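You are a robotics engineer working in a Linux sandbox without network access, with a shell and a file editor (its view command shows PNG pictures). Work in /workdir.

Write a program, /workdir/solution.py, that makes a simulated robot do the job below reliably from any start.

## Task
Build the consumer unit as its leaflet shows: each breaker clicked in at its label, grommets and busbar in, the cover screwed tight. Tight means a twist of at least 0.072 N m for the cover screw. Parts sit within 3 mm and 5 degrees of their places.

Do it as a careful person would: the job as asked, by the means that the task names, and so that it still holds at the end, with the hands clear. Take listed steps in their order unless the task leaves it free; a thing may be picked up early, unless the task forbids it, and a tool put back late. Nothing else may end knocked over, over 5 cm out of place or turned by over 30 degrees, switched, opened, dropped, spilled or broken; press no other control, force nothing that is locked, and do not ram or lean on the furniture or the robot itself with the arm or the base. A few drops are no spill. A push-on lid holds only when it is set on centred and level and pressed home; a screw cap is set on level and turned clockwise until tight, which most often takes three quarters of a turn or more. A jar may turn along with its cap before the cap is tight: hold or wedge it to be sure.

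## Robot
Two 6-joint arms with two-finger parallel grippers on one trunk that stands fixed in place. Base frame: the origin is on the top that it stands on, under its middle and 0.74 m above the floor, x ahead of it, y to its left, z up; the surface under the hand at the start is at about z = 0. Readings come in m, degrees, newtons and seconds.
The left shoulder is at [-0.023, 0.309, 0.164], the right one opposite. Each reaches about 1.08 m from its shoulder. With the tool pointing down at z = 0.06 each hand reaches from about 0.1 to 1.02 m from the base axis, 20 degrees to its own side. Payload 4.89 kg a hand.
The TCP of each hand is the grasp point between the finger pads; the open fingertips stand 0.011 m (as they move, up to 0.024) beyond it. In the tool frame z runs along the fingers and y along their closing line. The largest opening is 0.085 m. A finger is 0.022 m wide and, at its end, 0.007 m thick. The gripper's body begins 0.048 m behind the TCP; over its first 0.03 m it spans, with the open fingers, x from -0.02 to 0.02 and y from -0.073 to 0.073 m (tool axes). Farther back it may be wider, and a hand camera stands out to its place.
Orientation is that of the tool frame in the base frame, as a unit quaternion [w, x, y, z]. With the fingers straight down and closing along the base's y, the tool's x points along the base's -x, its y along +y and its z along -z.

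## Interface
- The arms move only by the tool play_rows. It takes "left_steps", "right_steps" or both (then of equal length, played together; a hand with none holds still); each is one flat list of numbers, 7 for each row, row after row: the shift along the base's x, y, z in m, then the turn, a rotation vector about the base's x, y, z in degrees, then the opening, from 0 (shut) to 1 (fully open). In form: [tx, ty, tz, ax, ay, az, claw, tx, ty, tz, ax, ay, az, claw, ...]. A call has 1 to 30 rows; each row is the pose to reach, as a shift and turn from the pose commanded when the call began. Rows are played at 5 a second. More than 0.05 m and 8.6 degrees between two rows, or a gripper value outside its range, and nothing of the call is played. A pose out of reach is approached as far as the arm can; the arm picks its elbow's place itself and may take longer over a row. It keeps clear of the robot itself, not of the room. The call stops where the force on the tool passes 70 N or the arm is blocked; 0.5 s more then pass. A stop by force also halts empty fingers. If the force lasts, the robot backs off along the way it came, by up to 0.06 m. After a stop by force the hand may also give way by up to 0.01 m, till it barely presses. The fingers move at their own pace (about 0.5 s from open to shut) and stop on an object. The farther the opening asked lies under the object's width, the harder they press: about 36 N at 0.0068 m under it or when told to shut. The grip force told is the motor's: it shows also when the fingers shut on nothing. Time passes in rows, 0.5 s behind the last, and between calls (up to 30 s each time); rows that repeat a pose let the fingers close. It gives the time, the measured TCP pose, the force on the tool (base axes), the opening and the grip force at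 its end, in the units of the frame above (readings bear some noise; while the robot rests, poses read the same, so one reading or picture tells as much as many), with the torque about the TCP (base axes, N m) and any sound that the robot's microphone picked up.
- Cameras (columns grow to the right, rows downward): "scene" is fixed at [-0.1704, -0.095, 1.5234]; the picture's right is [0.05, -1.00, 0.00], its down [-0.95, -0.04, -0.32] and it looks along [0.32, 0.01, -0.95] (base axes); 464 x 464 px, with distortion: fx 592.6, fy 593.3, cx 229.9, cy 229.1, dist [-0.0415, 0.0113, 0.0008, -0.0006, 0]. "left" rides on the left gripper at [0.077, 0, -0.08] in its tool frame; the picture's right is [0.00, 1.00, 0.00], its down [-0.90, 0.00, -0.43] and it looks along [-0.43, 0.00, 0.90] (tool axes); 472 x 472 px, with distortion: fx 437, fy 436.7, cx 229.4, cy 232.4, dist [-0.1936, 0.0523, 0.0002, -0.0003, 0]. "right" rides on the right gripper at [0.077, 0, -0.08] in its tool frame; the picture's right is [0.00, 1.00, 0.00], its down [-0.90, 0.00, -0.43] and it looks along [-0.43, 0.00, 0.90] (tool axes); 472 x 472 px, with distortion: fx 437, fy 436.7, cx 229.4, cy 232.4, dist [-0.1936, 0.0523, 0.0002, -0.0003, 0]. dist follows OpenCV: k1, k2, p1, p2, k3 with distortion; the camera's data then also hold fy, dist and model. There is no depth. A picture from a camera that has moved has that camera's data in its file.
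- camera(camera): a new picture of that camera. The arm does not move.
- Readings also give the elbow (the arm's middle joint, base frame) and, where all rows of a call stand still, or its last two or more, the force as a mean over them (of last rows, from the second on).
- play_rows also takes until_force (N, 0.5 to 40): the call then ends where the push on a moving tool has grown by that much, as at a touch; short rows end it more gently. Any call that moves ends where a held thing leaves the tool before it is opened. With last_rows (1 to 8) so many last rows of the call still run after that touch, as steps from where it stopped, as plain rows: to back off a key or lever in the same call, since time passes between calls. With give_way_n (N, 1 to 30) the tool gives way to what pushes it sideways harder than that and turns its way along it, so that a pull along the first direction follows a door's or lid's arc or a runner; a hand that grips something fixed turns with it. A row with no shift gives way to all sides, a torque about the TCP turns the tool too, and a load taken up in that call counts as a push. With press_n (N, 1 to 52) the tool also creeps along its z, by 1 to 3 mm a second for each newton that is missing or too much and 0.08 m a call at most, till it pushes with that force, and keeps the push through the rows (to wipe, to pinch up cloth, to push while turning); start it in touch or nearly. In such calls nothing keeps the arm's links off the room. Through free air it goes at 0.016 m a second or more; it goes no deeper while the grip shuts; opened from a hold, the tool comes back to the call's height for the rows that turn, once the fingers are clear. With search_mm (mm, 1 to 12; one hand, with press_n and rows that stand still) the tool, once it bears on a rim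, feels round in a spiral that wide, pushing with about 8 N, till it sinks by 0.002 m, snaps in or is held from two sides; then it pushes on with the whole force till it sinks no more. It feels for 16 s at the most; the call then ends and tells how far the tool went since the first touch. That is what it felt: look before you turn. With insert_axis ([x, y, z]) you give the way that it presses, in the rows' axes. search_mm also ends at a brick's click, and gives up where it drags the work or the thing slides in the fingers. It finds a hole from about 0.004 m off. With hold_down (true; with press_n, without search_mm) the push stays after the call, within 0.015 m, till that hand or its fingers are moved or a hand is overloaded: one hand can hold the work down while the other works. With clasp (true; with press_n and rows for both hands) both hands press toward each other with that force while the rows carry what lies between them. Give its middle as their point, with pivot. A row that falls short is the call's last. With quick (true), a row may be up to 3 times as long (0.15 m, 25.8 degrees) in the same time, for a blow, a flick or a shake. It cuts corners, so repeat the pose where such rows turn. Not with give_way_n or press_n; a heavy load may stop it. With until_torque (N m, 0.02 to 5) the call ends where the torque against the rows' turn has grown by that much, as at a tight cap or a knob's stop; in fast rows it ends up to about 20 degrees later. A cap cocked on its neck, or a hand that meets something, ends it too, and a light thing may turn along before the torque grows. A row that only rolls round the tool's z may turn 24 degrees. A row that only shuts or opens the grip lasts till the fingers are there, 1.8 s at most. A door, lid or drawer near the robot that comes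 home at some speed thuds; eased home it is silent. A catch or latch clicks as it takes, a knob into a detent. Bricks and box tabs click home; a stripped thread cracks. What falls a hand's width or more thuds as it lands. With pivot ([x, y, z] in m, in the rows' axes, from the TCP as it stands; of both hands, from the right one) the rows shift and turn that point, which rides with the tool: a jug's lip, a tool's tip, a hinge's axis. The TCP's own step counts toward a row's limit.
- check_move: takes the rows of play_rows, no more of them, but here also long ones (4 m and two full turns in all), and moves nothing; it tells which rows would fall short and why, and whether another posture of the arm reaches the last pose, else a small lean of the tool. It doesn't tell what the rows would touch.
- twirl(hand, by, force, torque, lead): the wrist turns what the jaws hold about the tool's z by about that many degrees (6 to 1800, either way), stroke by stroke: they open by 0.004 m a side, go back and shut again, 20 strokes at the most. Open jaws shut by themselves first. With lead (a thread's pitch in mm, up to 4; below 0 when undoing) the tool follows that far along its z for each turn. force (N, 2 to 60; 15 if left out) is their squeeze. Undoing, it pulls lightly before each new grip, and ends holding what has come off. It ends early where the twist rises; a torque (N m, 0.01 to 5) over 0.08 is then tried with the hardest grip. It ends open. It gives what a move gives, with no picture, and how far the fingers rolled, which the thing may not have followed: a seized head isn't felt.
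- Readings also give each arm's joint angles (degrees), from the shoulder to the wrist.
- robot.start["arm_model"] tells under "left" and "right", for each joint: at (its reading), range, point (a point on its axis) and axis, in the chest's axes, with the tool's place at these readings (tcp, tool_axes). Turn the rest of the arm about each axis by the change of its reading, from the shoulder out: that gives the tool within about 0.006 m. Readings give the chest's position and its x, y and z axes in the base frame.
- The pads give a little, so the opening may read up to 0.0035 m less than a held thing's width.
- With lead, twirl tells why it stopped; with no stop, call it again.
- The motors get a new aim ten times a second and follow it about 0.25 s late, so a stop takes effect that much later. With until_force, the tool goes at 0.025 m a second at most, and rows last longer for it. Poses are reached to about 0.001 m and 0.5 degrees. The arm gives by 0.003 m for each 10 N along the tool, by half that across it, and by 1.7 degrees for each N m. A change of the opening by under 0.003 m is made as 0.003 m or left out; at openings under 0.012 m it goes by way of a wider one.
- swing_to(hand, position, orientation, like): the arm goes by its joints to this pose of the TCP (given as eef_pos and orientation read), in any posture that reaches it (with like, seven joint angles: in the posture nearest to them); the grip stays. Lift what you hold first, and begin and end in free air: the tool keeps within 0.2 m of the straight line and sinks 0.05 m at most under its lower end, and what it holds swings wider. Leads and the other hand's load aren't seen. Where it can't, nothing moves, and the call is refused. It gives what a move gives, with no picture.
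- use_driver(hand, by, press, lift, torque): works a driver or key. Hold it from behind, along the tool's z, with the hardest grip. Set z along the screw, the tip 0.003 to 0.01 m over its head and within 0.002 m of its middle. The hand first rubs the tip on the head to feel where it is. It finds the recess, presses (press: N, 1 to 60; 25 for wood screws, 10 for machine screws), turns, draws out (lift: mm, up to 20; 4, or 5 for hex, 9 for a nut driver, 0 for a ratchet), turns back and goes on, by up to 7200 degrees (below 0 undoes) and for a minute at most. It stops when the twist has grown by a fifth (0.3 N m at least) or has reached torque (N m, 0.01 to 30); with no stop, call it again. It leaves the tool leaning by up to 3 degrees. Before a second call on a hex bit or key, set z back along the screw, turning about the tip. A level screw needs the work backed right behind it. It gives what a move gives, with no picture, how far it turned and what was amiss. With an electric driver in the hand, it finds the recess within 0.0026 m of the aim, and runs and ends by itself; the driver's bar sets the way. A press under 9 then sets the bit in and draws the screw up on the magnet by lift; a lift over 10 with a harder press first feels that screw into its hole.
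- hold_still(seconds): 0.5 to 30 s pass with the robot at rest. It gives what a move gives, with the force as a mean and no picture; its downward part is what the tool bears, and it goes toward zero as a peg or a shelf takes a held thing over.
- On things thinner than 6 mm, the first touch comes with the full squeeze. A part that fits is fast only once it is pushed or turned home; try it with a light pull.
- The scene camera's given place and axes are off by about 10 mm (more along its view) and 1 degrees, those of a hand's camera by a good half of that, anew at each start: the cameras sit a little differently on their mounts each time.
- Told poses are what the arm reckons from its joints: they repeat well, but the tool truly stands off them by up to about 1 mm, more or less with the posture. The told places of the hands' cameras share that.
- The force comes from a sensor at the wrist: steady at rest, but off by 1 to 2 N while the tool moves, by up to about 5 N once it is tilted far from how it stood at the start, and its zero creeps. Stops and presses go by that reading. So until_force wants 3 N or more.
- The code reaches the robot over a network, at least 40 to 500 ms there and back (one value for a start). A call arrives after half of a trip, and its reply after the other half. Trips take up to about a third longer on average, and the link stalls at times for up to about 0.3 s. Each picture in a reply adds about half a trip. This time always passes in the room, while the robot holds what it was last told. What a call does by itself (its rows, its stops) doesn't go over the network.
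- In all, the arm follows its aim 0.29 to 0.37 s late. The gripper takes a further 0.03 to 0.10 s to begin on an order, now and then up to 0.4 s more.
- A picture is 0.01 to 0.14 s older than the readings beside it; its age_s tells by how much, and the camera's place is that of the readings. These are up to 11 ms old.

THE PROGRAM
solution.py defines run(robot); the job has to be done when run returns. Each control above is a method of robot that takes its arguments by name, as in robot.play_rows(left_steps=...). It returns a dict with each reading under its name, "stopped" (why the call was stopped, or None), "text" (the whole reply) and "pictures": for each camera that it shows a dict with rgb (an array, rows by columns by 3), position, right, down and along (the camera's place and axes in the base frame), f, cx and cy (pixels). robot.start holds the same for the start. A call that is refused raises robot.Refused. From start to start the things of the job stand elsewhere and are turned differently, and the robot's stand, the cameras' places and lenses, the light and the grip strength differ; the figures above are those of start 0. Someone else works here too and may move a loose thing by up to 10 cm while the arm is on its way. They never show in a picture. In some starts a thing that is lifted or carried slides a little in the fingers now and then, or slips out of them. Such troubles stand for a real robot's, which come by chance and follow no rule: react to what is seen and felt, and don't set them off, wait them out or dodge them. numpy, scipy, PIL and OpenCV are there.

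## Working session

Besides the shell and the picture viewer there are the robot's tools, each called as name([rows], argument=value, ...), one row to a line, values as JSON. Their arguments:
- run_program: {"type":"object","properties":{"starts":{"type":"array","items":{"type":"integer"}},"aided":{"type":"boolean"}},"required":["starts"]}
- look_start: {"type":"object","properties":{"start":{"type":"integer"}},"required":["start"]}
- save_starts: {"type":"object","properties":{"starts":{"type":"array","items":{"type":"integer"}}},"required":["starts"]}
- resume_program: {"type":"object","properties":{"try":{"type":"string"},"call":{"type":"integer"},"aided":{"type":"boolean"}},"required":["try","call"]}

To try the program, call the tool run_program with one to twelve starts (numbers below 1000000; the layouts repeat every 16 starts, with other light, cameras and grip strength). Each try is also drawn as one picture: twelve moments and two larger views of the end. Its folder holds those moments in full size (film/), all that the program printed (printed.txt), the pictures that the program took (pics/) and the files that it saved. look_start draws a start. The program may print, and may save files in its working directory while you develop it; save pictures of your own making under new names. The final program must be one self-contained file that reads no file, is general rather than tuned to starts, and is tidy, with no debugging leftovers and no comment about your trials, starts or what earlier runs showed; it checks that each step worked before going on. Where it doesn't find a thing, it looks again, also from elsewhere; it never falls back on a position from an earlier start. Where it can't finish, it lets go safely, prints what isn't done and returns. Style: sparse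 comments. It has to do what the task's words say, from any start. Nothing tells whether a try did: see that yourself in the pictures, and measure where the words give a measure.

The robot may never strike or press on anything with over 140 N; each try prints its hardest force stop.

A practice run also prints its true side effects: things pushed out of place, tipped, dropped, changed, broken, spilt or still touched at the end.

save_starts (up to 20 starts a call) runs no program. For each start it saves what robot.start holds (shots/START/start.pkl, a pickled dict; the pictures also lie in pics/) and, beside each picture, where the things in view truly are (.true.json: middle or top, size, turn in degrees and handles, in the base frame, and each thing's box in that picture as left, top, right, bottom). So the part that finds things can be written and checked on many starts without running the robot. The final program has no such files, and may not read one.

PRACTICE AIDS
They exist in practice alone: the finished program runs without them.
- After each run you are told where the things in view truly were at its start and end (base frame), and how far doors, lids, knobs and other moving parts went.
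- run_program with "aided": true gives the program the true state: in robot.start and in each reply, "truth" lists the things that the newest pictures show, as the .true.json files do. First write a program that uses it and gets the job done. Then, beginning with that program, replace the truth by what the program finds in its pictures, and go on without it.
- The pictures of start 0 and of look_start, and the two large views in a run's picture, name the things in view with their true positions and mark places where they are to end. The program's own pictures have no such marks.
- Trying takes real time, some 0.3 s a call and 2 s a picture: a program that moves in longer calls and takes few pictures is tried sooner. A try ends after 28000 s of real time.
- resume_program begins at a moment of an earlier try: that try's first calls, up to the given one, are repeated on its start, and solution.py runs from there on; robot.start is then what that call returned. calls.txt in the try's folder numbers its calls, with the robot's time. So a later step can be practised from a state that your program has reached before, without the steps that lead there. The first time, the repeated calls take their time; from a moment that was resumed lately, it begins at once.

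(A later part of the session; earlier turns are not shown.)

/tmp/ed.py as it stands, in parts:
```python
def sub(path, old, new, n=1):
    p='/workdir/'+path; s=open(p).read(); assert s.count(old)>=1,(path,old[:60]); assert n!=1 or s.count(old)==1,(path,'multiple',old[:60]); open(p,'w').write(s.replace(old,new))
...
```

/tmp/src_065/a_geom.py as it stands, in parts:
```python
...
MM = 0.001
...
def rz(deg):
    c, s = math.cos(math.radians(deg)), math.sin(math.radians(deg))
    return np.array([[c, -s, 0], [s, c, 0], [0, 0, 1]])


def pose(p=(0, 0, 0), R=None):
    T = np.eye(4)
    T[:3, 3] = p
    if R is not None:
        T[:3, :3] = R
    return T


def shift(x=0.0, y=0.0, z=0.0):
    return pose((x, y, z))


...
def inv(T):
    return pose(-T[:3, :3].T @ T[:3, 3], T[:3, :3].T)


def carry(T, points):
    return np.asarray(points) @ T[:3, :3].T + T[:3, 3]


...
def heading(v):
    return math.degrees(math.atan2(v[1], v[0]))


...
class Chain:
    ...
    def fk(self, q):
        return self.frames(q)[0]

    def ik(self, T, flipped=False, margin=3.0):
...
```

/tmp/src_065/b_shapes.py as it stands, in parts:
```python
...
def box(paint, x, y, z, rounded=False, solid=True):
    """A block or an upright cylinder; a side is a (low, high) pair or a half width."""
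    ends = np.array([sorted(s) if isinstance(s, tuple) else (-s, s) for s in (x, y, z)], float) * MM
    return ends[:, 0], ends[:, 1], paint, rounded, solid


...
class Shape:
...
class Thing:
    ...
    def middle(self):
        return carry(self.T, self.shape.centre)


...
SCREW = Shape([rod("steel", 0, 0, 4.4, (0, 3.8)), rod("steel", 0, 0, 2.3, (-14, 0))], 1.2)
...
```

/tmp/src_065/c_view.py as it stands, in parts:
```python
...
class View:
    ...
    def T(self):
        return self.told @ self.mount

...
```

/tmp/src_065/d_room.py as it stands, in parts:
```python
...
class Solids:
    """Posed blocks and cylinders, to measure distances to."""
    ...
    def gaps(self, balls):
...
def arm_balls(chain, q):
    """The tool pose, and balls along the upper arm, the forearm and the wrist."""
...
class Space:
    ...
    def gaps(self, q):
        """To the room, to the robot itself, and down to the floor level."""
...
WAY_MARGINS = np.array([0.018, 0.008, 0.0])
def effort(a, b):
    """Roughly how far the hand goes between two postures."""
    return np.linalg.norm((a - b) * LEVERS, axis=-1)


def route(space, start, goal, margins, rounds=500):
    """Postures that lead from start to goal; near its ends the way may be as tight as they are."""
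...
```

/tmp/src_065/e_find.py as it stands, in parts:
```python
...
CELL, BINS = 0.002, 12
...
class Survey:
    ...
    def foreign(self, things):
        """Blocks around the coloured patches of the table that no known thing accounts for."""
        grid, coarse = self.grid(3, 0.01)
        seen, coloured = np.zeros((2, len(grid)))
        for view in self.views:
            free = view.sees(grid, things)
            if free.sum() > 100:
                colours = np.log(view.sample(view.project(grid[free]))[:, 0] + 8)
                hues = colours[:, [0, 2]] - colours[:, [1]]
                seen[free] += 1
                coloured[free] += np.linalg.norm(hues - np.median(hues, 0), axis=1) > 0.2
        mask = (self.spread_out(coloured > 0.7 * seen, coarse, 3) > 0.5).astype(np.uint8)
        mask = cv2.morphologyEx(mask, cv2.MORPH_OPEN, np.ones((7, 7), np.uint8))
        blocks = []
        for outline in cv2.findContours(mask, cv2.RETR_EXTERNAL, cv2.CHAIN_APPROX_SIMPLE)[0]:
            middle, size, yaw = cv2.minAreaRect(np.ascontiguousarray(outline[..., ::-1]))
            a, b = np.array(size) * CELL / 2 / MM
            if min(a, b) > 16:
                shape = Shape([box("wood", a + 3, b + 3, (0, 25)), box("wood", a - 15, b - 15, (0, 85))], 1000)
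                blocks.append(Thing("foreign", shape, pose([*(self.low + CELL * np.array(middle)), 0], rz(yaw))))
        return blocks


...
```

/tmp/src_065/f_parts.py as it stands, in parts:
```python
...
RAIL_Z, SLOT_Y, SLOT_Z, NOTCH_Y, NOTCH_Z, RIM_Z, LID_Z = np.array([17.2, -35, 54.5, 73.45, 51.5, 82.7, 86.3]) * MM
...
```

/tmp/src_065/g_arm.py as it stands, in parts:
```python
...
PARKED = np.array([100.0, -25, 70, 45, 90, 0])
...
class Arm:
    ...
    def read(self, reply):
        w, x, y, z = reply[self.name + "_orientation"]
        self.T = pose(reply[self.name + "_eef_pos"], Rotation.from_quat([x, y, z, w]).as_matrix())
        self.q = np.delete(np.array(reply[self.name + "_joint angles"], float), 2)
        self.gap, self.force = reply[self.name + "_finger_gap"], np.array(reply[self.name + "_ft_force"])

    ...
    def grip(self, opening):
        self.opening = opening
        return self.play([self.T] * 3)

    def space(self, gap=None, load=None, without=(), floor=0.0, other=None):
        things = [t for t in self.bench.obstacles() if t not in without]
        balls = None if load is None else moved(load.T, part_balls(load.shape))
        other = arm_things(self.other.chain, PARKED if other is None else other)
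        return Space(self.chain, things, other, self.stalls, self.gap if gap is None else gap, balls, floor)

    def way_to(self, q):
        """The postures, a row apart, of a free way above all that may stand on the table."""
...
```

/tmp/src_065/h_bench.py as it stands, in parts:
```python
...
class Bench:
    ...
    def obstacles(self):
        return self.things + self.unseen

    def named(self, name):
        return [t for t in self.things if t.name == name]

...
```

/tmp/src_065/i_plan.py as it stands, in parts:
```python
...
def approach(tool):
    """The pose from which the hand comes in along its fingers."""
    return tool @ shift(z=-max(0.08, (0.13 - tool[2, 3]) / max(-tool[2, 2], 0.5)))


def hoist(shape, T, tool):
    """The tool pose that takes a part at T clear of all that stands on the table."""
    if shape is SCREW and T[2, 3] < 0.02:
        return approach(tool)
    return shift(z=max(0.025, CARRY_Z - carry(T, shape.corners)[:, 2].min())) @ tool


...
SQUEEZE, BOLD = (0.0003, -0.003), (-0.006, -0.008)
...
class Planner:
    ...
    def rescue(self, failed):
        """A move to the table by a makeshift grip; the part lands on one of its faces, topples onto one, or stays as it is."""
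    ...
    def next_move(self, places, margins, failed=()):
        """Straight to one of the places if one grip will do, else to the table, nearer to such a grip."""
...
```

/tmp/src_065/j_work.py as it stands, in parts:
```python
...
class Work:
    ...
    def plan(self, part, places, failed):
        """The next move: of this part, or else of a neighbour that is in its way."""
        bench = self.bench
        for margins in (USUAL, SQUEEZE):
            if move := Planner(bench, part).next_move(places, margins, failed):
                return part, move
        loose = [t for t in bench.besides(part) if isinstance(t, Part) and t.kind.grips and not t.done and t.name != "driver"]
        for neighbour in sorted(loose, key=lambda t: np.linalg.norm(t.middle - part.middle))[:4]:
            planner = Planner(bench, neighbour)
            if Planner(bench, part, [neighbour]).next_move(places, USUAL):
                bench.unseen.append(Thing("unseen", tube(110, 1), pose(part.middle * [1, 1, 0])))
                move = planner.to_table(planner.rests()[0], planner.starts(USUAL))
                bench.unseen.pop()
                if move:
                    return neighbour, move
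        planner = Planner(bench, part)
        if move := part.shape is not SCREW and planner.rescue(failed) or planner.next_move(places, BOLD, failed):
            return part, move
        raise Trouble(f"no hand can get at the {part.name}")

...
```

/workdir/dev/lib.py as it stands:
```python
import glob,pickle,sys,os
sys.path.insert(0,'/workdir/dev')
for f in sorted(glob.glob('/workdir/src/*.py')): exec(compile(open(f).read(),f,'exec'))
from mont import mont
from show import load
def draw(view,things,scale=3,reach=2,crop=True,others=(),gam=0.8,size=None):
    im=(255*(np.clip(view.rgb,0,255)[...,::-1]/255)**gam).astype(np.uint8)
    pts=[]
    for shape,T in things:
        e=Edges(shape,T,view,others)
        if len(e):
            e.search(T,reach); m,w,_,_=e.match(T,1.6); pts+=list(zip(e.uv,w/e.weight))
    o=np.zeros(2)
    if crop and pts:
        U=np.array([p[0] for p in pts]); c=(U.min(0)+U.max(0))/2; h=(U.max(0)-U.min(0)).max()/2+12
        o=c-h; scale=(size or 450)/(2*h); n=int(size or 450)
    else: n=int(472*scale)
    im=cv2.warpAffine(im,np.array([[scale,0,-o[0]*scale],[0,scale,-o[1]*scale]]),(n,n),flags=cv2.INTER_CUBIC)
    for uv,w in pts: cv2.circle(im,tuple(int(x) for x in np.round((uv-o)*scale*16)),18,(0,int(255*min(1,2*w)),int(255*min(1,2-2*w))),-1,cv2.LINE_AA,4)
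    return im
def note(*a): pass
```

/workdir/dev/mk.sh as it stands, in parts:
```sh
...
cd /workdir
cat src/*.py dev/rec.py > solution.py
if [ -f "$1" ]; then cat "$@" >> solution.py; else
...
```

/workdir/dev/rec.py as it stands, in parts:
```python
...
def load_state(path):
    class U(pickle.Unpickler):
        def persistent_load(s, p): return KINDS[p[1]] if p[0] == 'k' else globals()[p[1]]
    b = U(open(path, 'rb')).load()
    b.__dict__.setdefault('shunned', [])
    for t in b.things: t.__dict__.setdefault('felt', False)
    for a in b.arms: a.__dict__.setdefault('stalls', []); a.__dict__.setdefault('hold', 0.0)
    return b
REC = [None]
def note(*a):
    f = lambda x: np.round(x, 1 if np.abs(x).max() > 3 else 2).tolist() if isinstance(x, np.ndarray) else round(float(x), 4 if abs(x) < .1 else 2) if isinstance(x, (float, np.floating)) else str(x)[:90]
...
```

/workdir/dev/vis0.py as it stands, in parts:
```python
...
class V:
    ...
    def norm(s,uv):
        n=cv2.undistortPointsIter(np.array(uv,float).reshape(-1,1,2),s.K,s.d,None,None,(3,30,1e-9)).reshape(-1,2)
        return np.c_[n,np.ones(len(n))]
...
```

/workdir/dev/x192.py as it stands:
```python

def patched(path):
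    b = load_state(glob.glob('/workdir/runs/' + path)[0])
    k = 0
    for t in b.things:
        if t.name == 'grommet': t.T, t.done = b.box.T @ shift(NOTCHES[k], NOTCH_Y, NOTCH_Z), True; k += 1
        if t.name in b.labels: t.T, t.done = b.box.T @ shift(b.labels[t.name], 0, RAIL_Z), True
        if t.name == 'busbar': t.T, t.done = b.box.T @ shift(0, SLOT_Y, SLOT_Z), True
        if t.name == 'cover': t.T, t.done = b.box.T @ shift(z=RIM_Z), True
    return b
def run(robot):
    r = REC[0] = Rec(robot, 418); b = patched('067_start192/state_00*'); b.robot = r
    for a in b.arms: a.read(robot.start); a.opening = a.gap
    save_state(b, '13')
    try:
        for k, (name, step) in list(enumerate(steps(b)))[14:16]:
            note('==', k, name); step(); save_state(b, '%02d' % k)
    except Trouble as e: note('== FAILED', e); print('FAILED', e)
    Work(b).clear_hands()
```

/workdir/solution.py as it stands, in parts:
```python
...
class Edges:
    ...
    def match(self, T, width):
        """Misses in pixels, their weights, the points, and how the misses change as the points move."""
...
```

View /workdir/v/a.png

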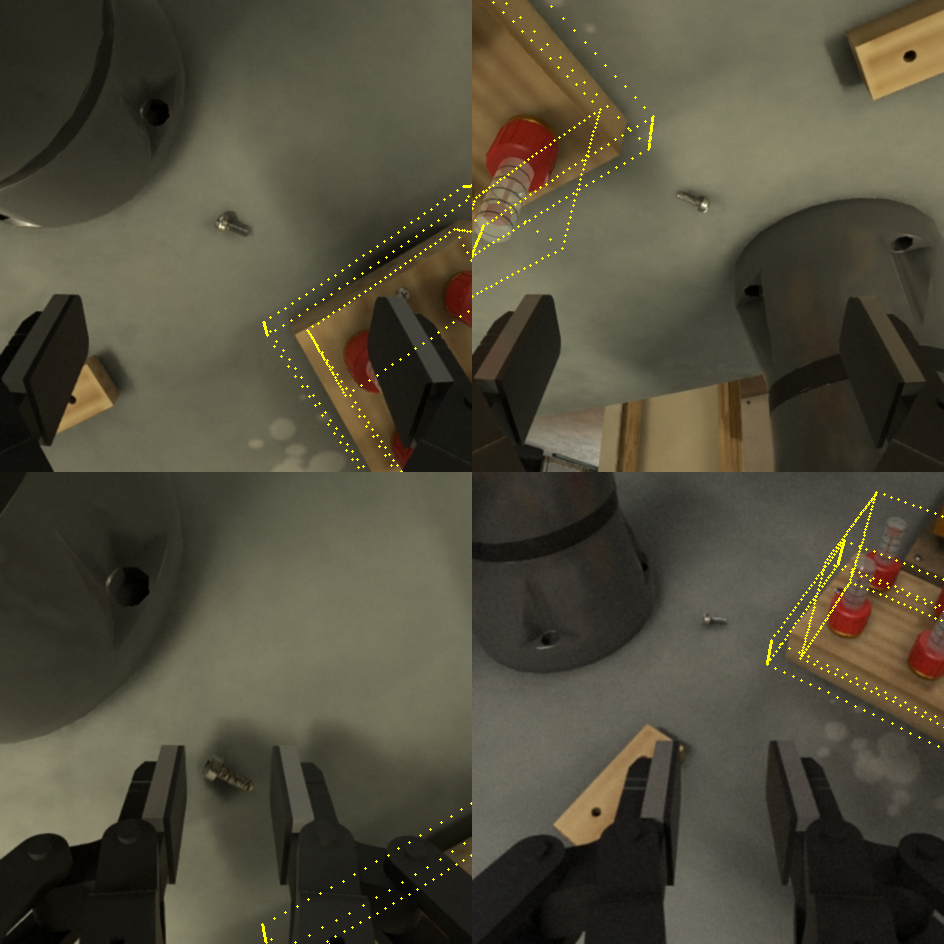

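```bash
cd /workdir/dev; cat > t_192c.py <<'E'
from replay import *
for f in sorted(glob.glob('/workdir/runs/0[4-6]*/state_00*')):
    s=int(f.split('start')[1].split('/')[0])
    b=load_state(f); out=[]
    for t in b.named('foreign'):
        if t.middle[1]>b.centre[1]:
            h=t.shape.half[0]; C=carry(t.T,[(x*h[0],y*h[1],0) for x in(-1,1) for y in(-1,1)]); c=C[np.argmin(C[:,0]+C[:,1])]
            out.append((((c-b.centre)[:2]/MM).round().tolist(),(h[:2]/MM).round().tolist(),round(heading(t.T[:3,0]))))
    print(s%16,s,out)
E
python3 t_192c.py | sort -n | cut -c1-150 | awk '$1<5 || $1==14' | head -70
```

```text
0 112 [([-122.0, 483.0], [69.0, 95.0], 90)]
0 128 [([-122.0, 477.0], [69.0, 95.0], 90)]
0 144 [([-117.0, 483.0], [69.0, 90.0], 90)]
0 176 [([-122.0, 489.0], [66.0, 93.0], 90)]
0 192 [([-120.0, 465.0], [98.0, 70.0], 4)]
0 96 [([-123.0, 489.0], [66.0, 92.0], 90)]
1 113 [([-115.0, 489.0], [66.0, 95.0], 90)]
1 145 [([-124.0, 483.0], [69.0, 95.0], 90)]
1 161 [([-127.0, 470.0], [94.0, 70.0], 2)]
1 81 [([-121.0, 477.0], [68.0, 92.0], 90)]
1 97 [([-122.0, 483.0], [69.0, 95.0], 90)]
2 114 [([-120.0, 471.0], [72.0, 95.0], 90)]
2 146 [([-123.0, 477.0], [72.0, 95.0], 90)]
2 162 [([-120.0, 489.0], [66.0, 92.0], 90)]
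2 82 [([-125.0, 495.0], [63.0, 92.0], 90)]
2 98 [([-121.0, 483.0], [69.0, 95.0], 90)]
3 115 [([-125.0, 489.0], [66.0, 95.0], 90)]
3 147 [([-116.0, 489.0], [66.0, 93.0], 90)]
3 163 [([-123.0, 495.0], [63.0, 92.0], 90)]
3 83 [([-124.0, 483.0], [69.0, 92.0], 90)]
3 99 [([-120.0, 489.0], [66.0, 92.0], 90)]
4 100 [([-124.0, 483.0], [69.0, 95.0], 90)]
4 116 [([-125.0, 495.0], [63.0, 95.0], 90)]
4 132 [([-121.0, 489.0], [66.0, 92.0], 90)]
4 148 [([-118.0, 489.0], [66.0, 92.0], 90)]
4 164 [([-127.0, 477.0], [66.0, 92.0], 90)]
4 84 [([-120.0, 483.0], [69.0, 92.0], 90)]
14 110 [([-115.0, 486.0], [96.0, 66.0], 1)]
14 126 [([-118.0, 483.0], [69.0, 92.0], 90)]
14 142 [([-123.0, 495.0], [63.0, 92.0], 90)]
14 174 [([-116.0, 477.0], [72.0, 90.0], 90)]
14 94 [([-111.0, 483.0], [69.0, 92.0], 90)]
```

```bash
cd /workdir; python3 - <<'E'
exec(open('/tmp/ed.py').read())
sub('src/e_find.py','''"""Blocks around the coloured patches of the table that no known thing accounts for."""''','''"""Blocks on the coloured patches of the table that no known thing accounts for, each with a fringe for safety."""''')
sub('src/e_find.py','''            if min(a, b) > 16:
                shape = Shape([box("wood", a + 3, b + 3, (0, 25)), box("wood", a - 15, b - 15, (0, 85))], 1000)
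                blocks.append(Thing("foreign", shape, pose([*(self.low + CELL * np.array(middle)), 0], rz(yaw))))
''','''            for name, low, high in (("foreign", -3, -24), ("fringe", 3, -15)) if min(a, b) > 16 else ():
                shape = Shape([box("wood", a + low, b + low, (0, 25)), box("wood", max(a + high, 1), max(b + high, 1), (0, 85))], 1000)
                blocks.append(Thing(name, shape, pose([*(self.low + CELL * np.array(middle)), 0], rz(yaw))))
''')
sub('src/j_work.py','''        planner = Planner(bench, part)
        if move := part.shape is not SCREW and planner.rescue(failed) or planner.next_move(places, BOLD, failed):
            return part, move
''','''        if move := part.shape is not SCREW and Planner(bench, part).rescue(failed):
            return part, move
        for margins in (SQUEEZE, BOLD):
            if move := Planner(bench, part, bench.named("fringe")).next_move(places, margins, failed):
                return part, move
''')
sub('dev/rec.py','''    b.__dict__.setdefault('shunned', [])
''','''    b.__dict__.setdefault('shunned', [])
    if not b.named('fringe'):
        for t in b.named('foreign'):
            a, c = t.shape.half[0, :2] / MM - 3; t.name = 'fringe'
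            b.things.append(Thing('foreign', Shape([box("wood", a - 3, c - 3, (0, 25)), box("wood", max(a - 24, 1), max(c - 24, 1), (0, 85))], 1000), t.T))
''')
E
grep -n "foreign" src/*.py; dev/mk.sh dev/x192.py
```

```text
src/e_find.py:179:    def foreign(self, things):
src/e_find.py:196:            for name, low, high in (("foreign", -3, -24), ("fringe", 3, -15)) if min(a, b) > 16 else ():
src/h_bench.py:150:            self.things += survey.foreign(self.things + self.stands)
```

resume_program(try="066_start192", call=418, aided=true)

```text
start 192: the program ran to its end; ended at 1566 s after 95 calls; force stops 0; side effects: none; picture: runs/069_start192/film.png
truly, at the start (base frame, m): comb busbar middle [0.121, 0.03, 0.014], turned 97.0 degrees; cable grommet middle [0.248, 0.208, 0.015], turned -46.0 degrees; cable grommet middle [0.084, 0.134, 0.015], turned -62.0 degrees; cable grommet middle [0.175, 0.102, 0.015], turned 36.0 degrees; consumer unit cover middle [0.376, 0.268, 0.013], turned -92.0 degrees; main switch middle [0.485, -0.407, 0.018], turned 166.0 degrees; earth leakage breaker middle [0.183, -0.152, 0.018], turned 86.0 degrees; oven breaker middle [0.184, -0.325, 0.041], turned -94.0 degrees; hob breaker middle [0.436, -0.18, 0.041], turned -83.0 degrees; socket breaker middle [0.371, -0.32, 0.041], turned -82.0 degrees; fan breaker middle [0.188, -0.236, 0.041], turned -96.0 degrees; lighting breaker middle [0.303, -0.24, 0.041], turned -104.0 degrees; blanking piece middle [0.235, -0.376, 0.036], turned -106.0 degrees; electric cross screwdriver middle [0.492, -0.271, 0.159], turned -72.0 degrees; way bar (green end pushed in: it drives in; red: o middle [0.488, -0.273, 0.108], slid to 0.005 (shut -0.005, open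 0.005); electric cross screwdriver shaft middle [0.493, -0.271, 0.055], turned to 0.0 degrees (shut 0.0, open 360.0)
truly, at the end (base frame, m): cable grommet middle [0.429, -0.015, 0.067], turned 90.0 degrees; cable grommet middle [0.429, 0.045, 0.067], turned -90.0 degrees; cable grommet middle [0.429, -0.075, 0.067], turned -90.0 degrees; consumer unit cover middle [0.355, -0.015, 0.09], turned -90.0 degrees; main switch middle [0.355, 0.057, 0.058], turned -90.0 degrees; earth leakage breaker middle [0.355, 0.021, 0.058], turned -90.0 degrees; oven breaker middle [0.355, -0.006, 0.058], turned -90.0 degrees; hob breaker middle [0.355, -0.024, 0.058], turned -90.0 degrees; socket breaker middle [0.355, -0.042, 0.058], turned -90.0 degrees; fan breaker middle [0.355, -0.06, 0.058], turned -90.0 degrees; lighting breaker middle [0.355, -0.078, 0.058], turned -90.0 degrees; blanking piece middle [0.355, -0.096, 0.053], turned 90.0 degrees; cover screw middle [0.355, 0.089, 0.086], turned 63.0 degrees
truly, parts that move: way bar (green end pushed in: it drives in; red: o slides from -5 (shut) to 5 (open) mm: 5 at the start, 5 to 5 on the way, 5 at the end; electric cross screwdriver shaft turns from 0 (shut) to 360 (open) degrees: 0 at the start, 0 to 0 on the way, 0 at the end
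```

```bash
cd /workdir; cat runs/069_start192/notes.txt | grep -v lying
```

```text
418 == 14 screw 1
425 speck [0.17, 0.47, 0.0] 0.8
425 plan screw left False 6.59 0.77
430 locate screw 0.78 [0.0, 0.0, 0.0] 0.0 
433 locate screw 0.67 [1.7, 0.7, 0.0] 0.0 
437 down [-0.08, 0.12, -0.97] 0.14
438 gap 0.0092 0.0046
443 set [-0.26, -0.12, 0.83]
449 speck [0.32, 0.21, 0.0] 0.76
449 plan screw left True 0.99 1.0
452 locate screw 0.81 [0.0, 0.0, 0.0] 0.0 
455 locate screw 0.75 [-0.3, -0.3, 0.0] 0.0 
461 down [-0.02, -0.16, -0.56] 0.35
462 gap 0.0088 0.0089
465 box 0.71 302.6 [0.37, 0.64, 0.36]
467 box 0.73 297.2 [0.61, 0.68, 0.02]
469 level 0.56 toward [0.0, -0.98]
472 probe [0.0, 0.0] [-0.9, -0.6, -9.5]
474 == 15 screw 2
480 speck [0.46, -0.38, 0.0] 0.1
484 speck [0.13, 0.23, 0.0] 0.79
484 plan screw right True 1.08 1.0
486 locate screw 0.87 [0.0, 0.0, 0.0] 0.0 
489 locate screw 0.92 [-0.5, 0.3, 0.0] 0.0 
495 down [0.14, -0.1, -0.96] 0.26
496 gap 0.0088 0.0089
499 box 0.71 287.8 [-0.03, 0.46, -0.24]
501 box 0.7 341.2 [-0.26, 0.66, -0.23]
503 level 0.34 toward [0.17, 0.97]
509 probe [0.0, 0.0] [-0.5, 0.1, -9.1]
```

```bash
cd /workdir; python3 - <<'E'
import glob,re,collections
D=collections.defaultdict(lambda: collections.defaultdict(list)); N=collections.Counter()
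for f in sorted(glob.glob('runs/0[4-6]*/notes.txt')):
    run=f.split('/')[1]; n=int(run[:3]); s=int(run.split('start')[1])
    src=open(f'runs/{run}/solution.py').read()
    if n<44 or 'class Chaos' in src or 'chaos' in src.lower(): continue
    L=open(f).read().splitlines()
    if not any('== 0 ' in l for l in L) or not any('== 5 ' in l for l in L): continue
    N[s%16]+=1; step=''; ev=collections.defaultdict(list)
    for l in L:
        w=l.split()
        if '==' in w[:2]: step=' '.join(w[2:5]) if w[2].isdigit() else step; step=re.sub(r' \d{2,}.*','',step) if not step[0].isdigit() else ' '.join(step.split()[:2])
        m=re.match(r'\d+ plan (.*) (left|right) (True|False) ([\d.]+)',l)
        if m: ev[step].append(('!' if float(m[4])>5 else '')+m[2][0]+(str(round(float(m[4]))) if float(m[4])>5 else ''))
        if 'TROUBLE' in l: ev[step].append('<'+('slip' if 'slip' in l else 'mov' if 'moved' in l else 'stall' if 'short' in l or 'through' in l else l.split('TROUBLE')[1].strip()[:28])+'>')
        if 'FAILED' in l: ev[step].append('FAIL')
    for k,v in ev.items():
        if any(x[0]=='!' or (x[0]=='<' and x not in('<slip>','<mov>')) or x=='FAIL' for x in v): D[s%16][k].append(f"{s}:"+''.join(x+' ' for x in v).strip())
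for lay in sorted(N):
    print('layout',lay,N[lay])
    for k,v in D[lay].items(): print('   ',k,'|',' | '.join(v)[:330])
E
```

```text
layout 0 3
    4 main | 112:<there is no free way for the> r <there is no free way for the> r | 144:<there is no free way for the> r
    15 screw | 112:!l5 <slip> l | 128:!l11 l
    5 earth | 144:<something is in the way of t> l r
    11 blanking | 144:l <the blanking piece won't go > r
    14 screw | 144:!l7 l
layout 1 4
    11 blanking | 97:r r r r r r r r r r r r r r r r r r r r FAIL
    12 busbar | 145:!r7 !r7 !r7 r
    4 main | 161:r <something is in the way of t> r l l
layout 2 4
layout 3 3
layout 4 4
    5 earth | 100:<stall> l | 148:<something is in the way of t> r l
    13 cover | 100:l <something is in the way of t> l
layout 5 3
layout 6 4
layout 7 4
    4 main | 103:<mov> <slip> !r6 l
    12 busbar | 151:r <mov> !r7 !r7 !r7 <slip> r <mov> r
    15 screw | 151:r <mov> FAIL
layout 8 3
    12 busbar | 120:<mov> !r8 !r7 r
    15 screw | 120:<slip> l <something is in the way of t> l <mov> l l
layout 9 3
    5 earth | 105:!l21 r
    12 busbar | 105:<something is in the way of t> l | 137:<something is in the way of t> r
layout 10 3
    15 screw | 106:FAIL
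    13 cover | 122:l <something is in the way of t> l
layout 11 3
    4 main | 91:r <stall> <slip> r
    11 blanking | 91:l r r r r r r r r r r r r r r r r r r r FAIL
    12 busbar | 107:r <slip> !l12 l
layout 12 2
layout 13 2
layout 14 4
    11 blanking | 94:r r r r r r r r r r r r r r r r r r r r FAIL | 142:r <can't see how the blanking p> r <slip> r
    1 grommet | 142:r <slip> !r7 r
    13 cover | 142:r <the cover has slid in the fi> r <mov> r
layout 15 4
    11 blanking | 95:r r r r r r r r r r r r r r r r r r r r FAIL
    13 cover | 127:l <slip> FAIL
```

```bash
cd /workdir; sed -n '/== 4 /,/== 6 /p' runs/055_start144/notes.txt | cut -c1-140; sed -n '/== 4 /,/== 6 /p' runs/061_start176/notes.txt | cut -c1-140 | head -40; awk '{d=$2-p; p=$2; if (d>16) print $0, d}' runs/066_start192/calls.txt
```

```text
105 == 4 main switch 260 332
105 plan main switch right False -0.74 1.0
109 locate main switch 0.75 [0.17, 0.01, -0.16] 0.16 
112 locate main switch 0.68 [-0.16, 0.01, 0.51] 0.21 
112 down [0.28, 0.26, -0.64] 0.24
113 gap 0.0448 0.0442
116    firm 0.7 slid 0.7
116 in hand 0.7 [-0.37, -0.24, -0.29] [-0.14, -0.2, 0.24]
118 set [-0.64, 0.08, 1.36]
120 plan main switch right False -0.27 0.87
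122 locate main switch 0.7 [-0.33, 0.35, 0.58] 0.44 
125 locate main switch 0.64 [-0.44, -0.0, -0.08] 0.0301 
125 down [1.15, 0.36, 0.18] 0.35
126 gap 0.0448 0.0442
127 TROUBLE there is no free way for the right arm
129    firm 0.69 slid 0.69
129 in hand 0.69 [0.2, -0.39, 0.13] [0.29, -0.08, 0.22]
131 set [0.79, -0.81, 0.97]
133 plan main switch right False -0.66 0.87
135 locate main switch 0.69 [1.72, -0.35, 0.58] 0.38 
138 locate main switch 0.63 [-0.14, -0.01, 0.1] 0.21 
138 down [0.14, -0.01, 0.67] 0.2
139 gap 0.0448 0.0442
143    firm 0.71 slid 0.71
143 in hand 0.71 [0.68, 0.15, 0.25] [-0.0, 0.06, 0.2]
145 set [0.81, -0.1, -0.5]
147 plan main switch right False -0.44 0.71
149 locate main switch 0.7 [0.82, -0.24, -0.07] 0.21 
152 locate main switch 0.6 [-0.9, 0.33, 0.18] 0.5 
152 down [0.75, 1.07, -0.06] 0.7
153 gap 0.0448 0.0442
157    firm 0.74 slid 0.75
157 in hand 0.74 [-0.48, 0.67, 0.17] [-0.16, 0.06, 0.06]
159 set [-0.28, -0.32, 1.24]
161 plan main switch right True 0.3 1.0
164 locate main switch 0.67 [1.11, -0.16, 0.55] 0.23 
167 locate main switch 0.6 [-0.0, -0.09, 0.51] 0.18 
167 down [0.28, -0.23, -0.47] 0.2
168 gap 0.0448 0.0442
172    firm 0.67 slid 0.67
172 in hand 0.67 [0.15, -0.15, 0.19] [0.17, -0.28, 0.09]
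172 box 0.69 221.0 [-0.22, -0.48, -0.16]
175 touch [0.25, 0.69, 1.19] [-0.2, -0.5, 0.3]
177 press [0.05, 0.19, 0.19] [-1.1, -0.8, 3.3] snap
180 box 0.68 256.0 [-0.04, -0.5, -0.15]
180 seated 0.67 283.0 [-0.16, 0.06, -0.15] 0.26
180 == 5 earth leakage breaker 520 517
180 plan earth leakage breaker right False -0.31 0.86
182 locate earth leakage breaker 0.72 [-0.51, 0.17, -0.47] 0.55 
184 TROUBLE something is in the way of the earth leakage breaker
191 gone? cover [0]
191 gone? holder [0]
191 gone? block [0]
191 gone? driver [0]
191 gone? blanking piece [0]
191    best
191    best
191    best
191    best
191    best
191    best ((1, 2), np.float64(0.76), [0.132, -0.16, 0.018])
191    best
191 search 3 [] [0.13, -0.16, 0.02] [1.0, 0.0, 0.0]
191 plan earth leakage breaker right False -0.82 1.0
193 locate earth leakage breaker 0.72 [0.27, -0.03, -0.05] 0.17 
196 locate earth leakage breaker 0.65 [-0.64, 0.15, 0.44] 0.57 
196 down [0.33, -0.29, -0.08] 0.64
197 gap 0.0448 0.0442
200    firm 0.75 slid 0.75
200 in hand 0.75 [0.35, -0.04, -0.49] [0.14, -0.48, 0.03]
202 set [-1.04, -0.01, 1.32]
204 plan earth leakage breaker left False 0.17 0.87
208 locate earth leakage breaker 0.65 [-1.32, -0.41, 0.02] 0.48 
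211 locate earth leakage breaker 0.6 [0.09, 1.09, -0.08] 0.2 
211 down [-0.05, -0.7, -0.13] 0.31
212 gap 0.0448 0.0442
215    firm 0.75 slid 0.75
215 in hand 0.75 [-0.14, 0.35, -0.44] [-0.09, -0.16, -0.07]
217 set [-0.24, -0.15, 0.08]
219 plan earth leakage breaker right True 0.26 1.0
222 locate earth leakage breaker 0.69 [0.46, 0.67, 0.43] 0.41 
225 locate earth leakage breaker 0.66 [0.14, -0.31, 0.26] 0.23 
225 down [0.14, 0.63, -0.4] 0.32
226 gap 0.0448 0.0442
229    firm 0.68 slid 0.68
229 in hand 0.68 [0.08, 0.27, 0.1] [0.09, -0.25, 0.26]
229 box 0.74 268.6 [0.45, 0.26, 0.15]
232 touch [-0.18, -0.53, 0.79] [0.1, -0.1, -1.9]
234 press [-0.18, 0.27, -0.31] [-0.4, -0.2, 0.8] snap
237 box 0.72 430.2 [0.19, 0.18, 0.09]
237 seated 0.59 212.0 [-0.18, -0.02, -0.52] 0.61
237 == 6 oven breaker 695 616
122 == 4 main switch 338 363
122 plan main switch right False -0.79 1.0
124 locate main switch 0.76 [0.72, 0.08, -0.63] 0.15 
127 locate main switch 0.67 [0.06, 0.1, 0.1] 0.25 
127 down [0.22, 0.03, 0.67] 0.35
128 gap 0.0448 0.0442
131    firm 0.73 slid 0.74
131 in hand 0.73 [0.17, -0.23, -0.34] [0.11, -0.26, 0.03]
133 set [0.03, 0.56, 0.53]
135 plan main switch right False -0.31 0.87
135 TROUBLE there is no free way for the right arm
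135 plan main switch right False -0.7 0.87
135 TROUBLE there is no free way for the right arm
135 plan main switch right False -0.8 1.0
137 locate main switch 0.74 [0.29, 0.96, -0.45] 0.45 
140 locate main switch 0.68 [0.01, 0.04, 0.22] 0.14 
140 down [-0.38, -0.36, -0.5] 0.14
141 gap 0.0448 0.0442
144    firm 0.69 slid 0.69
144 in hand 0.69 [0.09, 0.29, -1.14] [-0.22, -1.05, -0.38]
146 set [0.12, -0.14, 1.37]
148 plan main switch left False 0.0621 0.71
152 locate main switch 0.74 [-1.46, -0.79, -0.21] 0.65 
155 locate main switch 0.66 [0.49, 0.13, -0.57] 0.33 
155 down [-1.16, 0.13, 0.12] 0.54
156 gap 0.0448 0.0442
159    firm 0.67 slid 0.67
159 in hand 0.67 [1.95, -0.87, 0.62] [0.03, 0.02, -0.23]
161 set [-0.23, 0.16, 0.44]
163 plan main switch right True 0.29 1.0
168 locate main switch 0.69 [1.15, 0.33, -0.48] 0.35 
171 locate main switch 0.64 [-0.04, -0.16, 0.12] 0.13 
171 down [0.38, 0.71, 0.55] 0.2
172 gap 0.0448 0.0442
176    firm 0.67 slid 0.67
176 in hand 0.67 [0.05, 0.32, -0.03] [-0.13, 0.11, -0.41]
176 box 0.7 223.0 [-0.19, -0.15, -0.36]
179 touch [-0.47, -0.43, 1.56] [0.5, 0.2, 1.1]
181 press [0.13, 0.07, 0.36] [3.0, -1.0, 4.7] snap
184 box 0.71 252.0 [-0.34, -0.11, -0.23]
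50 125.2 s play_rows 34.9
103 302.9 s play_rows 35.6
119 378.3 s play_rows 33.6
132 439.6 s play_rows 31.2
145 503.5 s play_rows 33.4
158 566.5 s play_rows 32.4
171 629.8 s play_rows 32.8
184 680.2 s play_rows 16.2
```

```bash
cd /workdir/dev; cat > t_nw.py <<'E'
from replay import *
import time
np.set_printoptions(suppress=True,precision=3,linewidth=170)
b=load_state(glob.glob(f'/workdir/runs/{sys.argv[1]}/state_03*')[0])
for a in b.arms: a.stalls=[]; a.q=PARKED; a.T=a.chain.fk(PARKED)
W=Work(b); p=b.named('main switch')[0]; places=[shift(b.labels['main switch'],0,RAIL_Z)]
for j in range(6):
    t=time.time(); th,m=W.plan(p,places,[]); arm=m.arm
    tool=p.T@m.grip.T; q0=arm.chain.ik(approach(tool)); T=m.target if not m.final else b.box.T@m.target
    print(j,arm.name,m.final,p.middle,tool[:3,2],'->',carry(T,p.shape.centre),(T@m.grip.T)[:3,2],'%.0f s'%(time.time()-t))
    arm.opening=arm.gap=m.grip.opening; arm.load=None
    def tryway(q,label):
        t=time.time()
        sp=arm.space(arm.gap,arm.load,floor=b.floor,other=PARKED)
        try: w=arm.way_to(q); r=len(w)
        except Stalled: r='NONE'
        print('   ',label,arm.q.round(),sp.gaps(arm.q),q.round(),sp.gaps(q),r,'%.0f s'%(time.time()-t))
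    tryway(q0,'to take')
    arm.q=arm.chain.ik(hoist(p.shape,p.T,tool)); arm.load=Thing('l',p.shape,inv(m.grip.T)); arm.gap=m.grip.width; b.things.remove(p)
    tryway(arm.chain.ik(hoist(p.shape,T,T@m.grip.T)),'carry')
    arm.q=arm.chain.ik(approach(T@m.grip.T)); b.things.append(p); p.T=T
    if m.final: break
E
export OMP_NUM_THREADS=1 OPENBLAS_NUM_THREADS=1; python3 t_nw.py 055_start144 > /tmp/o1 & python3 t_nw.py 061_start176; wait; cat /tmp/o1
```

```text
0 right False [ 0.484 -0.407  0.018] [ 0.006 -0.001 -1.   ] -> [ 0.36  -0.421  0.018] [-0.  0. -1.] 15 s
    to take [100. -25.  70.  45.  90.   0.] [0.316 0.088 0.383] [-18.  -6. 130. 124.  90. -34.] [0.05  0.11  0.011] 27 0 s
    carry [-18.  -8. 127. 119.  90. -34.] [0.05  0.108 0.012] [-31. -29. 140. 111.  90. -91.] [0.011 0.086 0.012] 6 0 s
1 right False [ 0.36  -0.421  0.018] [ 0.25   0.433 -0.866] -> [ 0.4   -0.421  0.04 ] [ 0.433  0.75  -0.5  ] 3 s
    to take [-31. -27. 143. 116.  90. -91.] [0.011 0.097 0.011] [ -72.  -32.  144.   91.   68. -136.] [0.053 0.015 0.008] NONE 7 s
    carry [ -61.  -35.  144.   92.   65. -125.] [0.051 0.027 0.012] [-68. -20. 138.  72.  47.  33.] [0.034 0.036 0.012] 28 0 s
2 right True [ 0.4   -0.421  0.04 ] [ 0.  0. -1.] -> [0.354 0.057 0.057] [ 0.  0. -1.] 1 s
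    to take [-83.  -6. 137.  76.  58.  21.] [0.015 0.03  0.011] [-23. -19. 135. 116.  90.  97.] [0.044 0.109 0.033] NONE 7 s
    carry [-23. -22. 132. 110.  90.  97.] [0.059 0.107 0.012] [ 45.  11. 102. 113.  90. 135.] [0.031 0.108 0.012] 27 0 s
0 right False [ 0.486 -0.407  0.018] [ 0.008 -0.003 -1.   ] -> [ 0.52  -0.415  0.018] [ 0.  0. -1.] 19 s
    to take [100. -25.  70.  45.  90.   0.] [0.313 0.088 0.383] [-18.  -6. 130. 124.  90. -33.] [0.049 0.11  0.011] 27 0 s
    carry [-18.  -8. 127. 120.  90. -33.] [0.049 0.108 0.012] [-17.  -3. 122. 120.  90. -17.] [0.047 0.11  0.012] 3 0 s
1 right False [ 0.52  -0.415  0.018] [ 0.5    0.    -0.866] -> [ 0.4   -0.415  0.04 ] [ 0.433  0.75  -0.5  ] 3 s
    to take [-17.  -1. 125. 124.  90. -17.] [0.046 0.11  0.011] [-30. -23. 154. 158.  75. -27.] [0.019 0.033 0.008] 5 0 s
    carry [-25. -13. 146. 160.  78. -22.] [0.048 0.085 0.012] [-67. -20. 139.  72.  47.  33.] [0.036 0.034 0.012] NONE 11 s
2 right True [ 0.4   -0.415  0.04 ] [ 0.  0. -1.] -> [0.356 0.058 0.058] [ 0.001  0.001 -1.   ] 1 s
    to take [-82.  -7. 138.  76.  58.  21.] [0.015 0.024 0.011] [-22. -19. 135. 116.  90.  98.] [0.039 0.109 0.033] NONE 7 s
    carry [-22. -22. 131. 110.  90.  98.] [0.055 0.107 0.012] [ 44.  12. 102. 113.  90. 134.] [0.03  0.108 0.012] 27 0 s
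```

```bash
cd /workdir/dev; python3 - <<'E'
s=open('t_nw.py').read()
s=s.replace("        print('   ',label","""        if r=='NONE':
            def free(a,c):
                n=math.ceil(effort(a,c)/.02); return np.min([sp.gaps(a+(c-a)*k/n) for k in range(1,n+1)],0)
            for rise in (.04,.1,.2,.3,.4):
                w=[arm.q,*(arm.chain.ik(shift(z=rise)@arm.chain.fk(x)) for x in (arm.q,q)),q]
                print('      rise',rise,[free(x,y) if x is not None and y is not None else None for x,y in zip(w,w[1:])])
            for x,y in ((arm.q,PARKED),(PARKED,q)):
                t1=time.time(); w=route(sp,x,y,WAY_MARGINS); print('      via parked',w and len(w),free(x,y),'%.1f'%(time.time()-t1))
        print('   ',label""")
open('t_nw.py','w').write(s)
E
export OMP_NUM_THREADS=1 OPENBLAS_NUM_THREADS=1; python3 t_nw.py 055_start144 > /tmp/o1 & python3 t_nw.py 061_start176; wait; cat /tmp/o1
```

```text
0 right False [ 0.484 -0.407  0.018] [ 0.006 -0.001 -1.   ] -> [ 0.36  -0.421  0.018] [-0.  0. -1.] 14 s
    to take [100. -25.  70.  45.  90.   0.] [0.316 0.088 0.383] [-18.  -6. 130. 124.  90. -34.] [0.05  0.11  0.011] 27 0 s
    carry [-18.  -8. 127. 119.  90. -34.] [0.05  0.108 0.012] [-31. -29. 140. 111.  90. -91.] [0.011 0.086 0.012] 6 0 s
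1 right False [ 0.36  -0.421  0.018] [ 0.25   0.433 -0.866] -> [ 0.4   -0.421  0.04 ] [ 0.433  0.75  -0.5  ] 3 s
      rise 0.04 [array([0.011, 0.08 , 0.021]), array([-0.022,  0.021,  0.038]), array([0.053, 0.015, 0.008])]
      rise 0.1 [array([0.011, 0.067, 0.023]), array([-0.018,  0.042,  0.098]), array([0.053, 0.015, 0.008])]
      rise 0.2 [array([0.011, 0.067, 0.023]), array([-0.019,  0.066,  0.198]), array([0.053, 0.015, 0.008])]
      rise 0.3 [array([0.011, 0.085, 0.024]), array([-0.024,  0.086,  0.298]), array([0.053, 0.015, 0.008])]
      rise 0.4 [array([0.011, 0.094, 0.023]), array([-0.033,  0.095,  0.382]), array([0.041, 0.015, 0.008])]
      via parked 2 [0.021 0.043 0.017] 0.2
      via parked None [-0.023  0.015  0.008] 4.8
    to take [-31. -27. 143. 116.  90. -91.] [0.011 0.097 0.011] [ -72.  -32.  144.   91.   68. -136.] [0.053 0.015 0.008] NONE 11 s
    carry [ -61.  -35.  144.   92.   65. -125.] [0.051 0.027 0.012] [-68. -20. 138.  72.  47.  33.] [0.034 0.036 0.012] 28 0 s
2 right True [ 0.4   -0.421  0.04 ] [ 0.  0. -1.] -> [0.354 0.057 0.057] [ 0.  0. -1.] 1 s
      rise 0.04 [array([0.023, 0.03 , 0.021]), array([-0.04 ,  0.035,  0.02 ]), array([0.044, 0.107, 0.033])]
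      rise 0.1 [array([0.023, 0.031, 0.022]), array([-0.037,  0.049,  0.079]), array([0.044, 0.105, 0.033])]
      rise 0.2 [array([0.022, 0.033, 0.022]), array([-0.035,  0.099,  0.179]), array([0.044, 0.1  , 0.033])]
      rise 0.3 [array([0.021, 0.035, 0.022]), array([-0.037,  0.096,  0.279]), array([0.044, 0.096, 0.033])]
      rise 0.4 [array([0.02 , 0.036, 0.022]), array([-0.042,  0.094,  0.38 ]), array([0.044, 0.094, 0.033])]
      via parked None [-0.046  0.033  0.014] 5.0
      via parked 2 [0.024 0.036 0.033] 0.2
    to take [-83.  -6. 137.  76.  58.  21.] [0.015 0.03  0.011] [-23. -19. 135. 116.  90.  97.] [0.044 0.109 0.033] NONE 12 s
    carry [-23. -22. 132. 110.  90.  97.] [0.059 0.107 0.012] [ 45.  11. 102. 113.  90. 135.] [0.031 0.108 0.012] 27 0 s
0 right False [ 0.486 -0.407  0.018] [ 0.008 -0.003 -1.   ] -> [ 0.52  -0.415  0.018] [ 0.  0. -1.] 18 s
    to take [100. -25.  70.  45.  90.   0.] [0.313 0.088 0.383] [-18.  -6. 130. 124.  90. -33.] [0.049 0.11  0.011] 27 0 s
    carry [-18.  -8. 127. 120.  90. -33.] [0.049 0.108 0.012] [-17.  -3. 122. 120.  90. -17.] [0.047 0.11  0.012] 3 0 s
1 right False [ 0.52  -0.415  0.018] [ 0.5    0.    -0.866] -> [ 0.4   -0.415  0.04 ] [ 0.433  0.75  -0.5  ] 3 s
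    to take [-17.  -1. 125. 124.  90. -17.] [0.046 0.11  0.011] [-30. -23. 154. 158.  75. -27.] [0.019 0.033 0.008] 5 0 s
      rise 0.04 [array([0.048, 0.089, 0.02 ]), array([-0.037,  0.046, -0.03 ]), array([0.035, 0.034, 0.012])]
      rise 0.1 [array([0.048, 0.091, 0.021]), array([-0.032,  0.067,  0.03 ]), array([0.031, 0.034, 0.012])]
      rise 0.2 [array([0.048, 0.092, 0.022]), array([-0.028,  0.093,  0.131]), array([0.022, 0.034, 0.012])]
      rise 0.3 [array([0.049, 0.094, 0.022]), array([-0.031,  0.097,  0.231]), array([0.015, 0.034, 0.012])]
      rise 0.4 [array([0.049, 0.095, 0.022]), array([-0.037,  0.115,  0.332]), array([0.008, 0.034, 0.012])]
      via parked 4 [-0.024  0.021  0.015] 0.7
      via parked None [-0.037  0.034  0.012] 8.6
    carry [-25. -13. 146. 160.  78. -22.] [0.048 0.085 0.012] [-67. -20. 139.  72.  47.  33.] [0.036 0.034 0.012] NONE 20 s
2 right True [ 0.4   -0.415  0.04 ] [ 0.  0. -1.] -> [0.356 0.058 0.058] [ 0.001  0.001 -1.   ] 1 s
      rise 0.04 [array([0.023, 0.024, 0.021]), array([-0.04 ,  0.029,  0.019]), array([0.039, 0.107, 0.033])]
      rise 0.1 [array([0.023, 0.025, 0.022]), array([-0.037,  0.044,  0.079]), array([0.039, 0.105, 0.033])]
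      rise 0.2 [array([0.022, 0.027, 0.022]), array([-0.035,  0.099,  0.179]), array([0.039, 0.1  , 0.033])]
      rise 0.3 [array([0.021, 0.029, 0.022]), array([-0.037,  0.096,  0.279]), array([0.039, 0.096, 0.033])]
      rise 0.4 [array([0.02 , 0.03 , 0.022]), array([-0.042,  0.094,  0.379]), array([0.039, 0.094, 0.033])]
      via parked None [-0.046  0.027  0.014] 5.2
      via parked 2 [0.023 0.035 0.033] 0.2
    to take [-82.  -7. 138.  76.  58.  21.] [0.015 0.024 0.011] [-22. -19. 135. 116.  90.  98.] [0.039 0.109 0.033] NONE 12 s
    carry [-22. -22. 131. 110.  90.  98.] [0.055 0.107 0.012] [ 44.  12. 102. 113.  90. 134.] [0.03  0.108 0.012] 27 0 s
```

```bash
cd /workdir/dev; cat > t_nw2.py <<'E'
from replay import *
b=load_state(glob.glob(f'/workdir/runs/{sys.argv[1]}/state_03*')[0]); a=b.arms[1]
print([(t.name,t.middle.round(3).tolist()) for t in b.things if np.linalg.norm(t.middle[:2]-a.chain.base[:2])<.28])
S=Solids(b.obstacles()[:-0 or None]); S=Solids([t for t in b.obstacles() if t.name!='foot'])
print('     '+''.join('%4d'%q1 for q1 in range(-110,1,5)))
for q2 in range(-70,71,10):
    print('%4d '%q2+''.join('%4d'%min(99,1000*S.gaps(arm_balls(a.chain,np.array([q1,q2,40,45,90,0.]))[1]).min()) for q1 in range(-110,1,5)))
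print(a.chain.limits)
E
python3 t_nw2.py 055_start144
```

```text
[('fan breaker', [0.189, -0.236, 0.04]), ('blanking piece', [0.236, -0.376, 0.035]), ('oven breaker', [0.185, -0.325, 0.04])]
     -110-105-100 -95 -90 -85 -80 -75 -70 -65 -60 -55 -50 -45 -40 -35 -30 -25 -20 -15 -10  -5   0
 -70   60  54  47  39  33  29  27  27  24  22  20  18  15  12  11  11  13  17  22  28  36  45  54
 -60   64  56  47  39  33  29  27  23  19  18  18  14  10   7   6   7   9  13  19  26  34  43  52
 -50   64  56  47  39  33  29  23  18  15  14  15   9   5   2   2   3   6  11  17  25  33  43  52
 -40   64  56  47  39  32  24  18  13  11  10  10   4   0   0   0   0   4   9  16  24  34  43  52
 -30   64  54  44  35  27  19  14   9   8   8   5   0  -2  -4  -3  -1   3   9  17  26  35  44  53
 -20   59  49  39  30  22  15  10   6   5   7   1  -3  -5  -6  -4  -1   3  10  19  28  37  46  56
 -10   54  44  34  26  18  12   7   5   4   3  -2  -5  -7  -7  -4   0   5  13  21  31  40  49  59
   0   49  39  30  22  15   9   5   4   5   0  -4  -7  -8  -6  -3   1   8  16  25  34  44  53  63
  10   45  36  27  19  12   7   5   4   4  -1  -5  -7  -7  -5  -1   4  12  20  30  39  48  58  68
  20   42  33  24  17  11   7   5   6   3  -2  -5  -6  -5  -2   1   8  16  25  34  42  52  63  72
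  30   40  31  23  16  11   8   7   9   2  -1  -3  -3  -2   0   6  13  21  28  34  42  52  63  72
  40   39  30  23  17  13  10  10   9   3   0  -1   0   1   5  10  18  25  28  34  42  52  63  72
  50   39  31  24  19  15  14  14  10   5   3   2   3   5   9  15  23  25  28  34  42  52  63  72
  60   40  33  26  22  19  18  18  13   9   7   6   7  10  14  20  24  25  28  34  37  45  61  72
  70    8   8   9  11  15  21  21  16  13  -3 -22 -33 -35 -35 -35 -35 -33 -35 -33 -33 -13  14  15
[[-170.  170.]
 [ -95.  112.]
 [   2.  164.]
 [ -66.  273.]
 [-170.  170.]
 [-175.  175.]]
```

```bash
cd /workdir/dev; cat t_plan.py; head -12 t_mc.py | cut -c1-300; grep -c "no free way" ../runs/0[4-6]*/notes.txt | grep -v ":0"
```

```text
from t_det import *
def fresh(s):
    return load_state(glob.glob(f'/workdir/dev/state_inv{s}_0.pkl')[0])
def lean(g):
    a=round(math.degrees(math.acos(np.clip(-g.T[2,2],-1,1)))); return 'xyz'[np.abs(g.T[:3,1]).argmax()].replace('y','')+str(a or '')
def todo(b):
    L=b.labels; out=[]
    for g,x in zip(b.named('grommet'),NOTCHES): out.append((g,[shift(x,NOTCH_Y,NOTCH_Z)]))
    for n,x in L.items(): out.append((b.named(n)[0],[shift(x,0,RAIL_Z)]))
    out.append((b.named('busbar')[0],[shift(.018,SLOT_Y,SLOT_Z)]))
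    out.append((b.named('cover')[0],[shift(z=RIM_Z)]))
    return out
if __name__=='__main__':
  for s in map(int,sys.argv[1:]):
    b=fresh(s); t=time.time(); o=[]; W=Work(b)
    for p,places in todo(b):
        w=p.name[:4]
        for k in range(5):
            try: th,m=W.plan(p,places,[])
            except Trouble: w+=':NONE'; break
            w+=':'+('' if th is p else '['+th.name[:4]+']')+f'{m.arm.name[0]}{lean(m.grip)}'+(f'({m.cost:.1f})' if m.final and m.cost>2.5 else '')
            if m.final: break
            th.T=m.target
        p.T=b.box.T@places[0]; p.done=True; o.append(w)
    d=b.named('driver')[0]; m=Planner(b,d).next_move([shift(z=LID_Z+.015)],USUAL)
    w='driver:'+(m.arm.name[0] if m else 'NONE')
    if m:
        for x in HOLES: w+=f' {len(Planner(b,d).endings([shift(x,0,LID_Z+.015)],[(m.arm,m.grip)]))}'
    print(s,' '.join(o),w,'%.0f s'%(time.time()-t),flush=True)
from t_det import *
import random
RUNS='055_start144 057_start145 057_start146 057_start147 057_start148 057_start149 057_start150 057_start151 057_start152 055_start137 055_start138 055_start139 055_start140 055_start141 055_start142 055_start143'.split()
def case(seed):
    rng=np.random.default_rng(seed); run=RUNS[seed%16]; k=int(rng.integers(1,13))
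    fs=glob.glob(f'/workdir/runs/{run}/state_{k-1:02d}_*')
    if not fs: return None
    b=load_state(fs[0]); L=b.labels
    for a in b.arms: a.stalls=[]
    if k<=3:
        p=next(t for t in b.named('grommet') if not t.done); places=[shift(x,NOTCH_Y,NOTCH_Z) for x in NOTCHES]
        taken=[inv(b.box.T)@t.T for t in b.named('grommet') if t.done]; places=[q for q in places if all(apart(q,T)[0]>MM for T in taken)]
../runs/040_start96/notes.txt:2
../runs/044_start112/notes.txt:2
../runs/055_start144/notes.txt:1
../runs/061_start176/notes.txt:2
```

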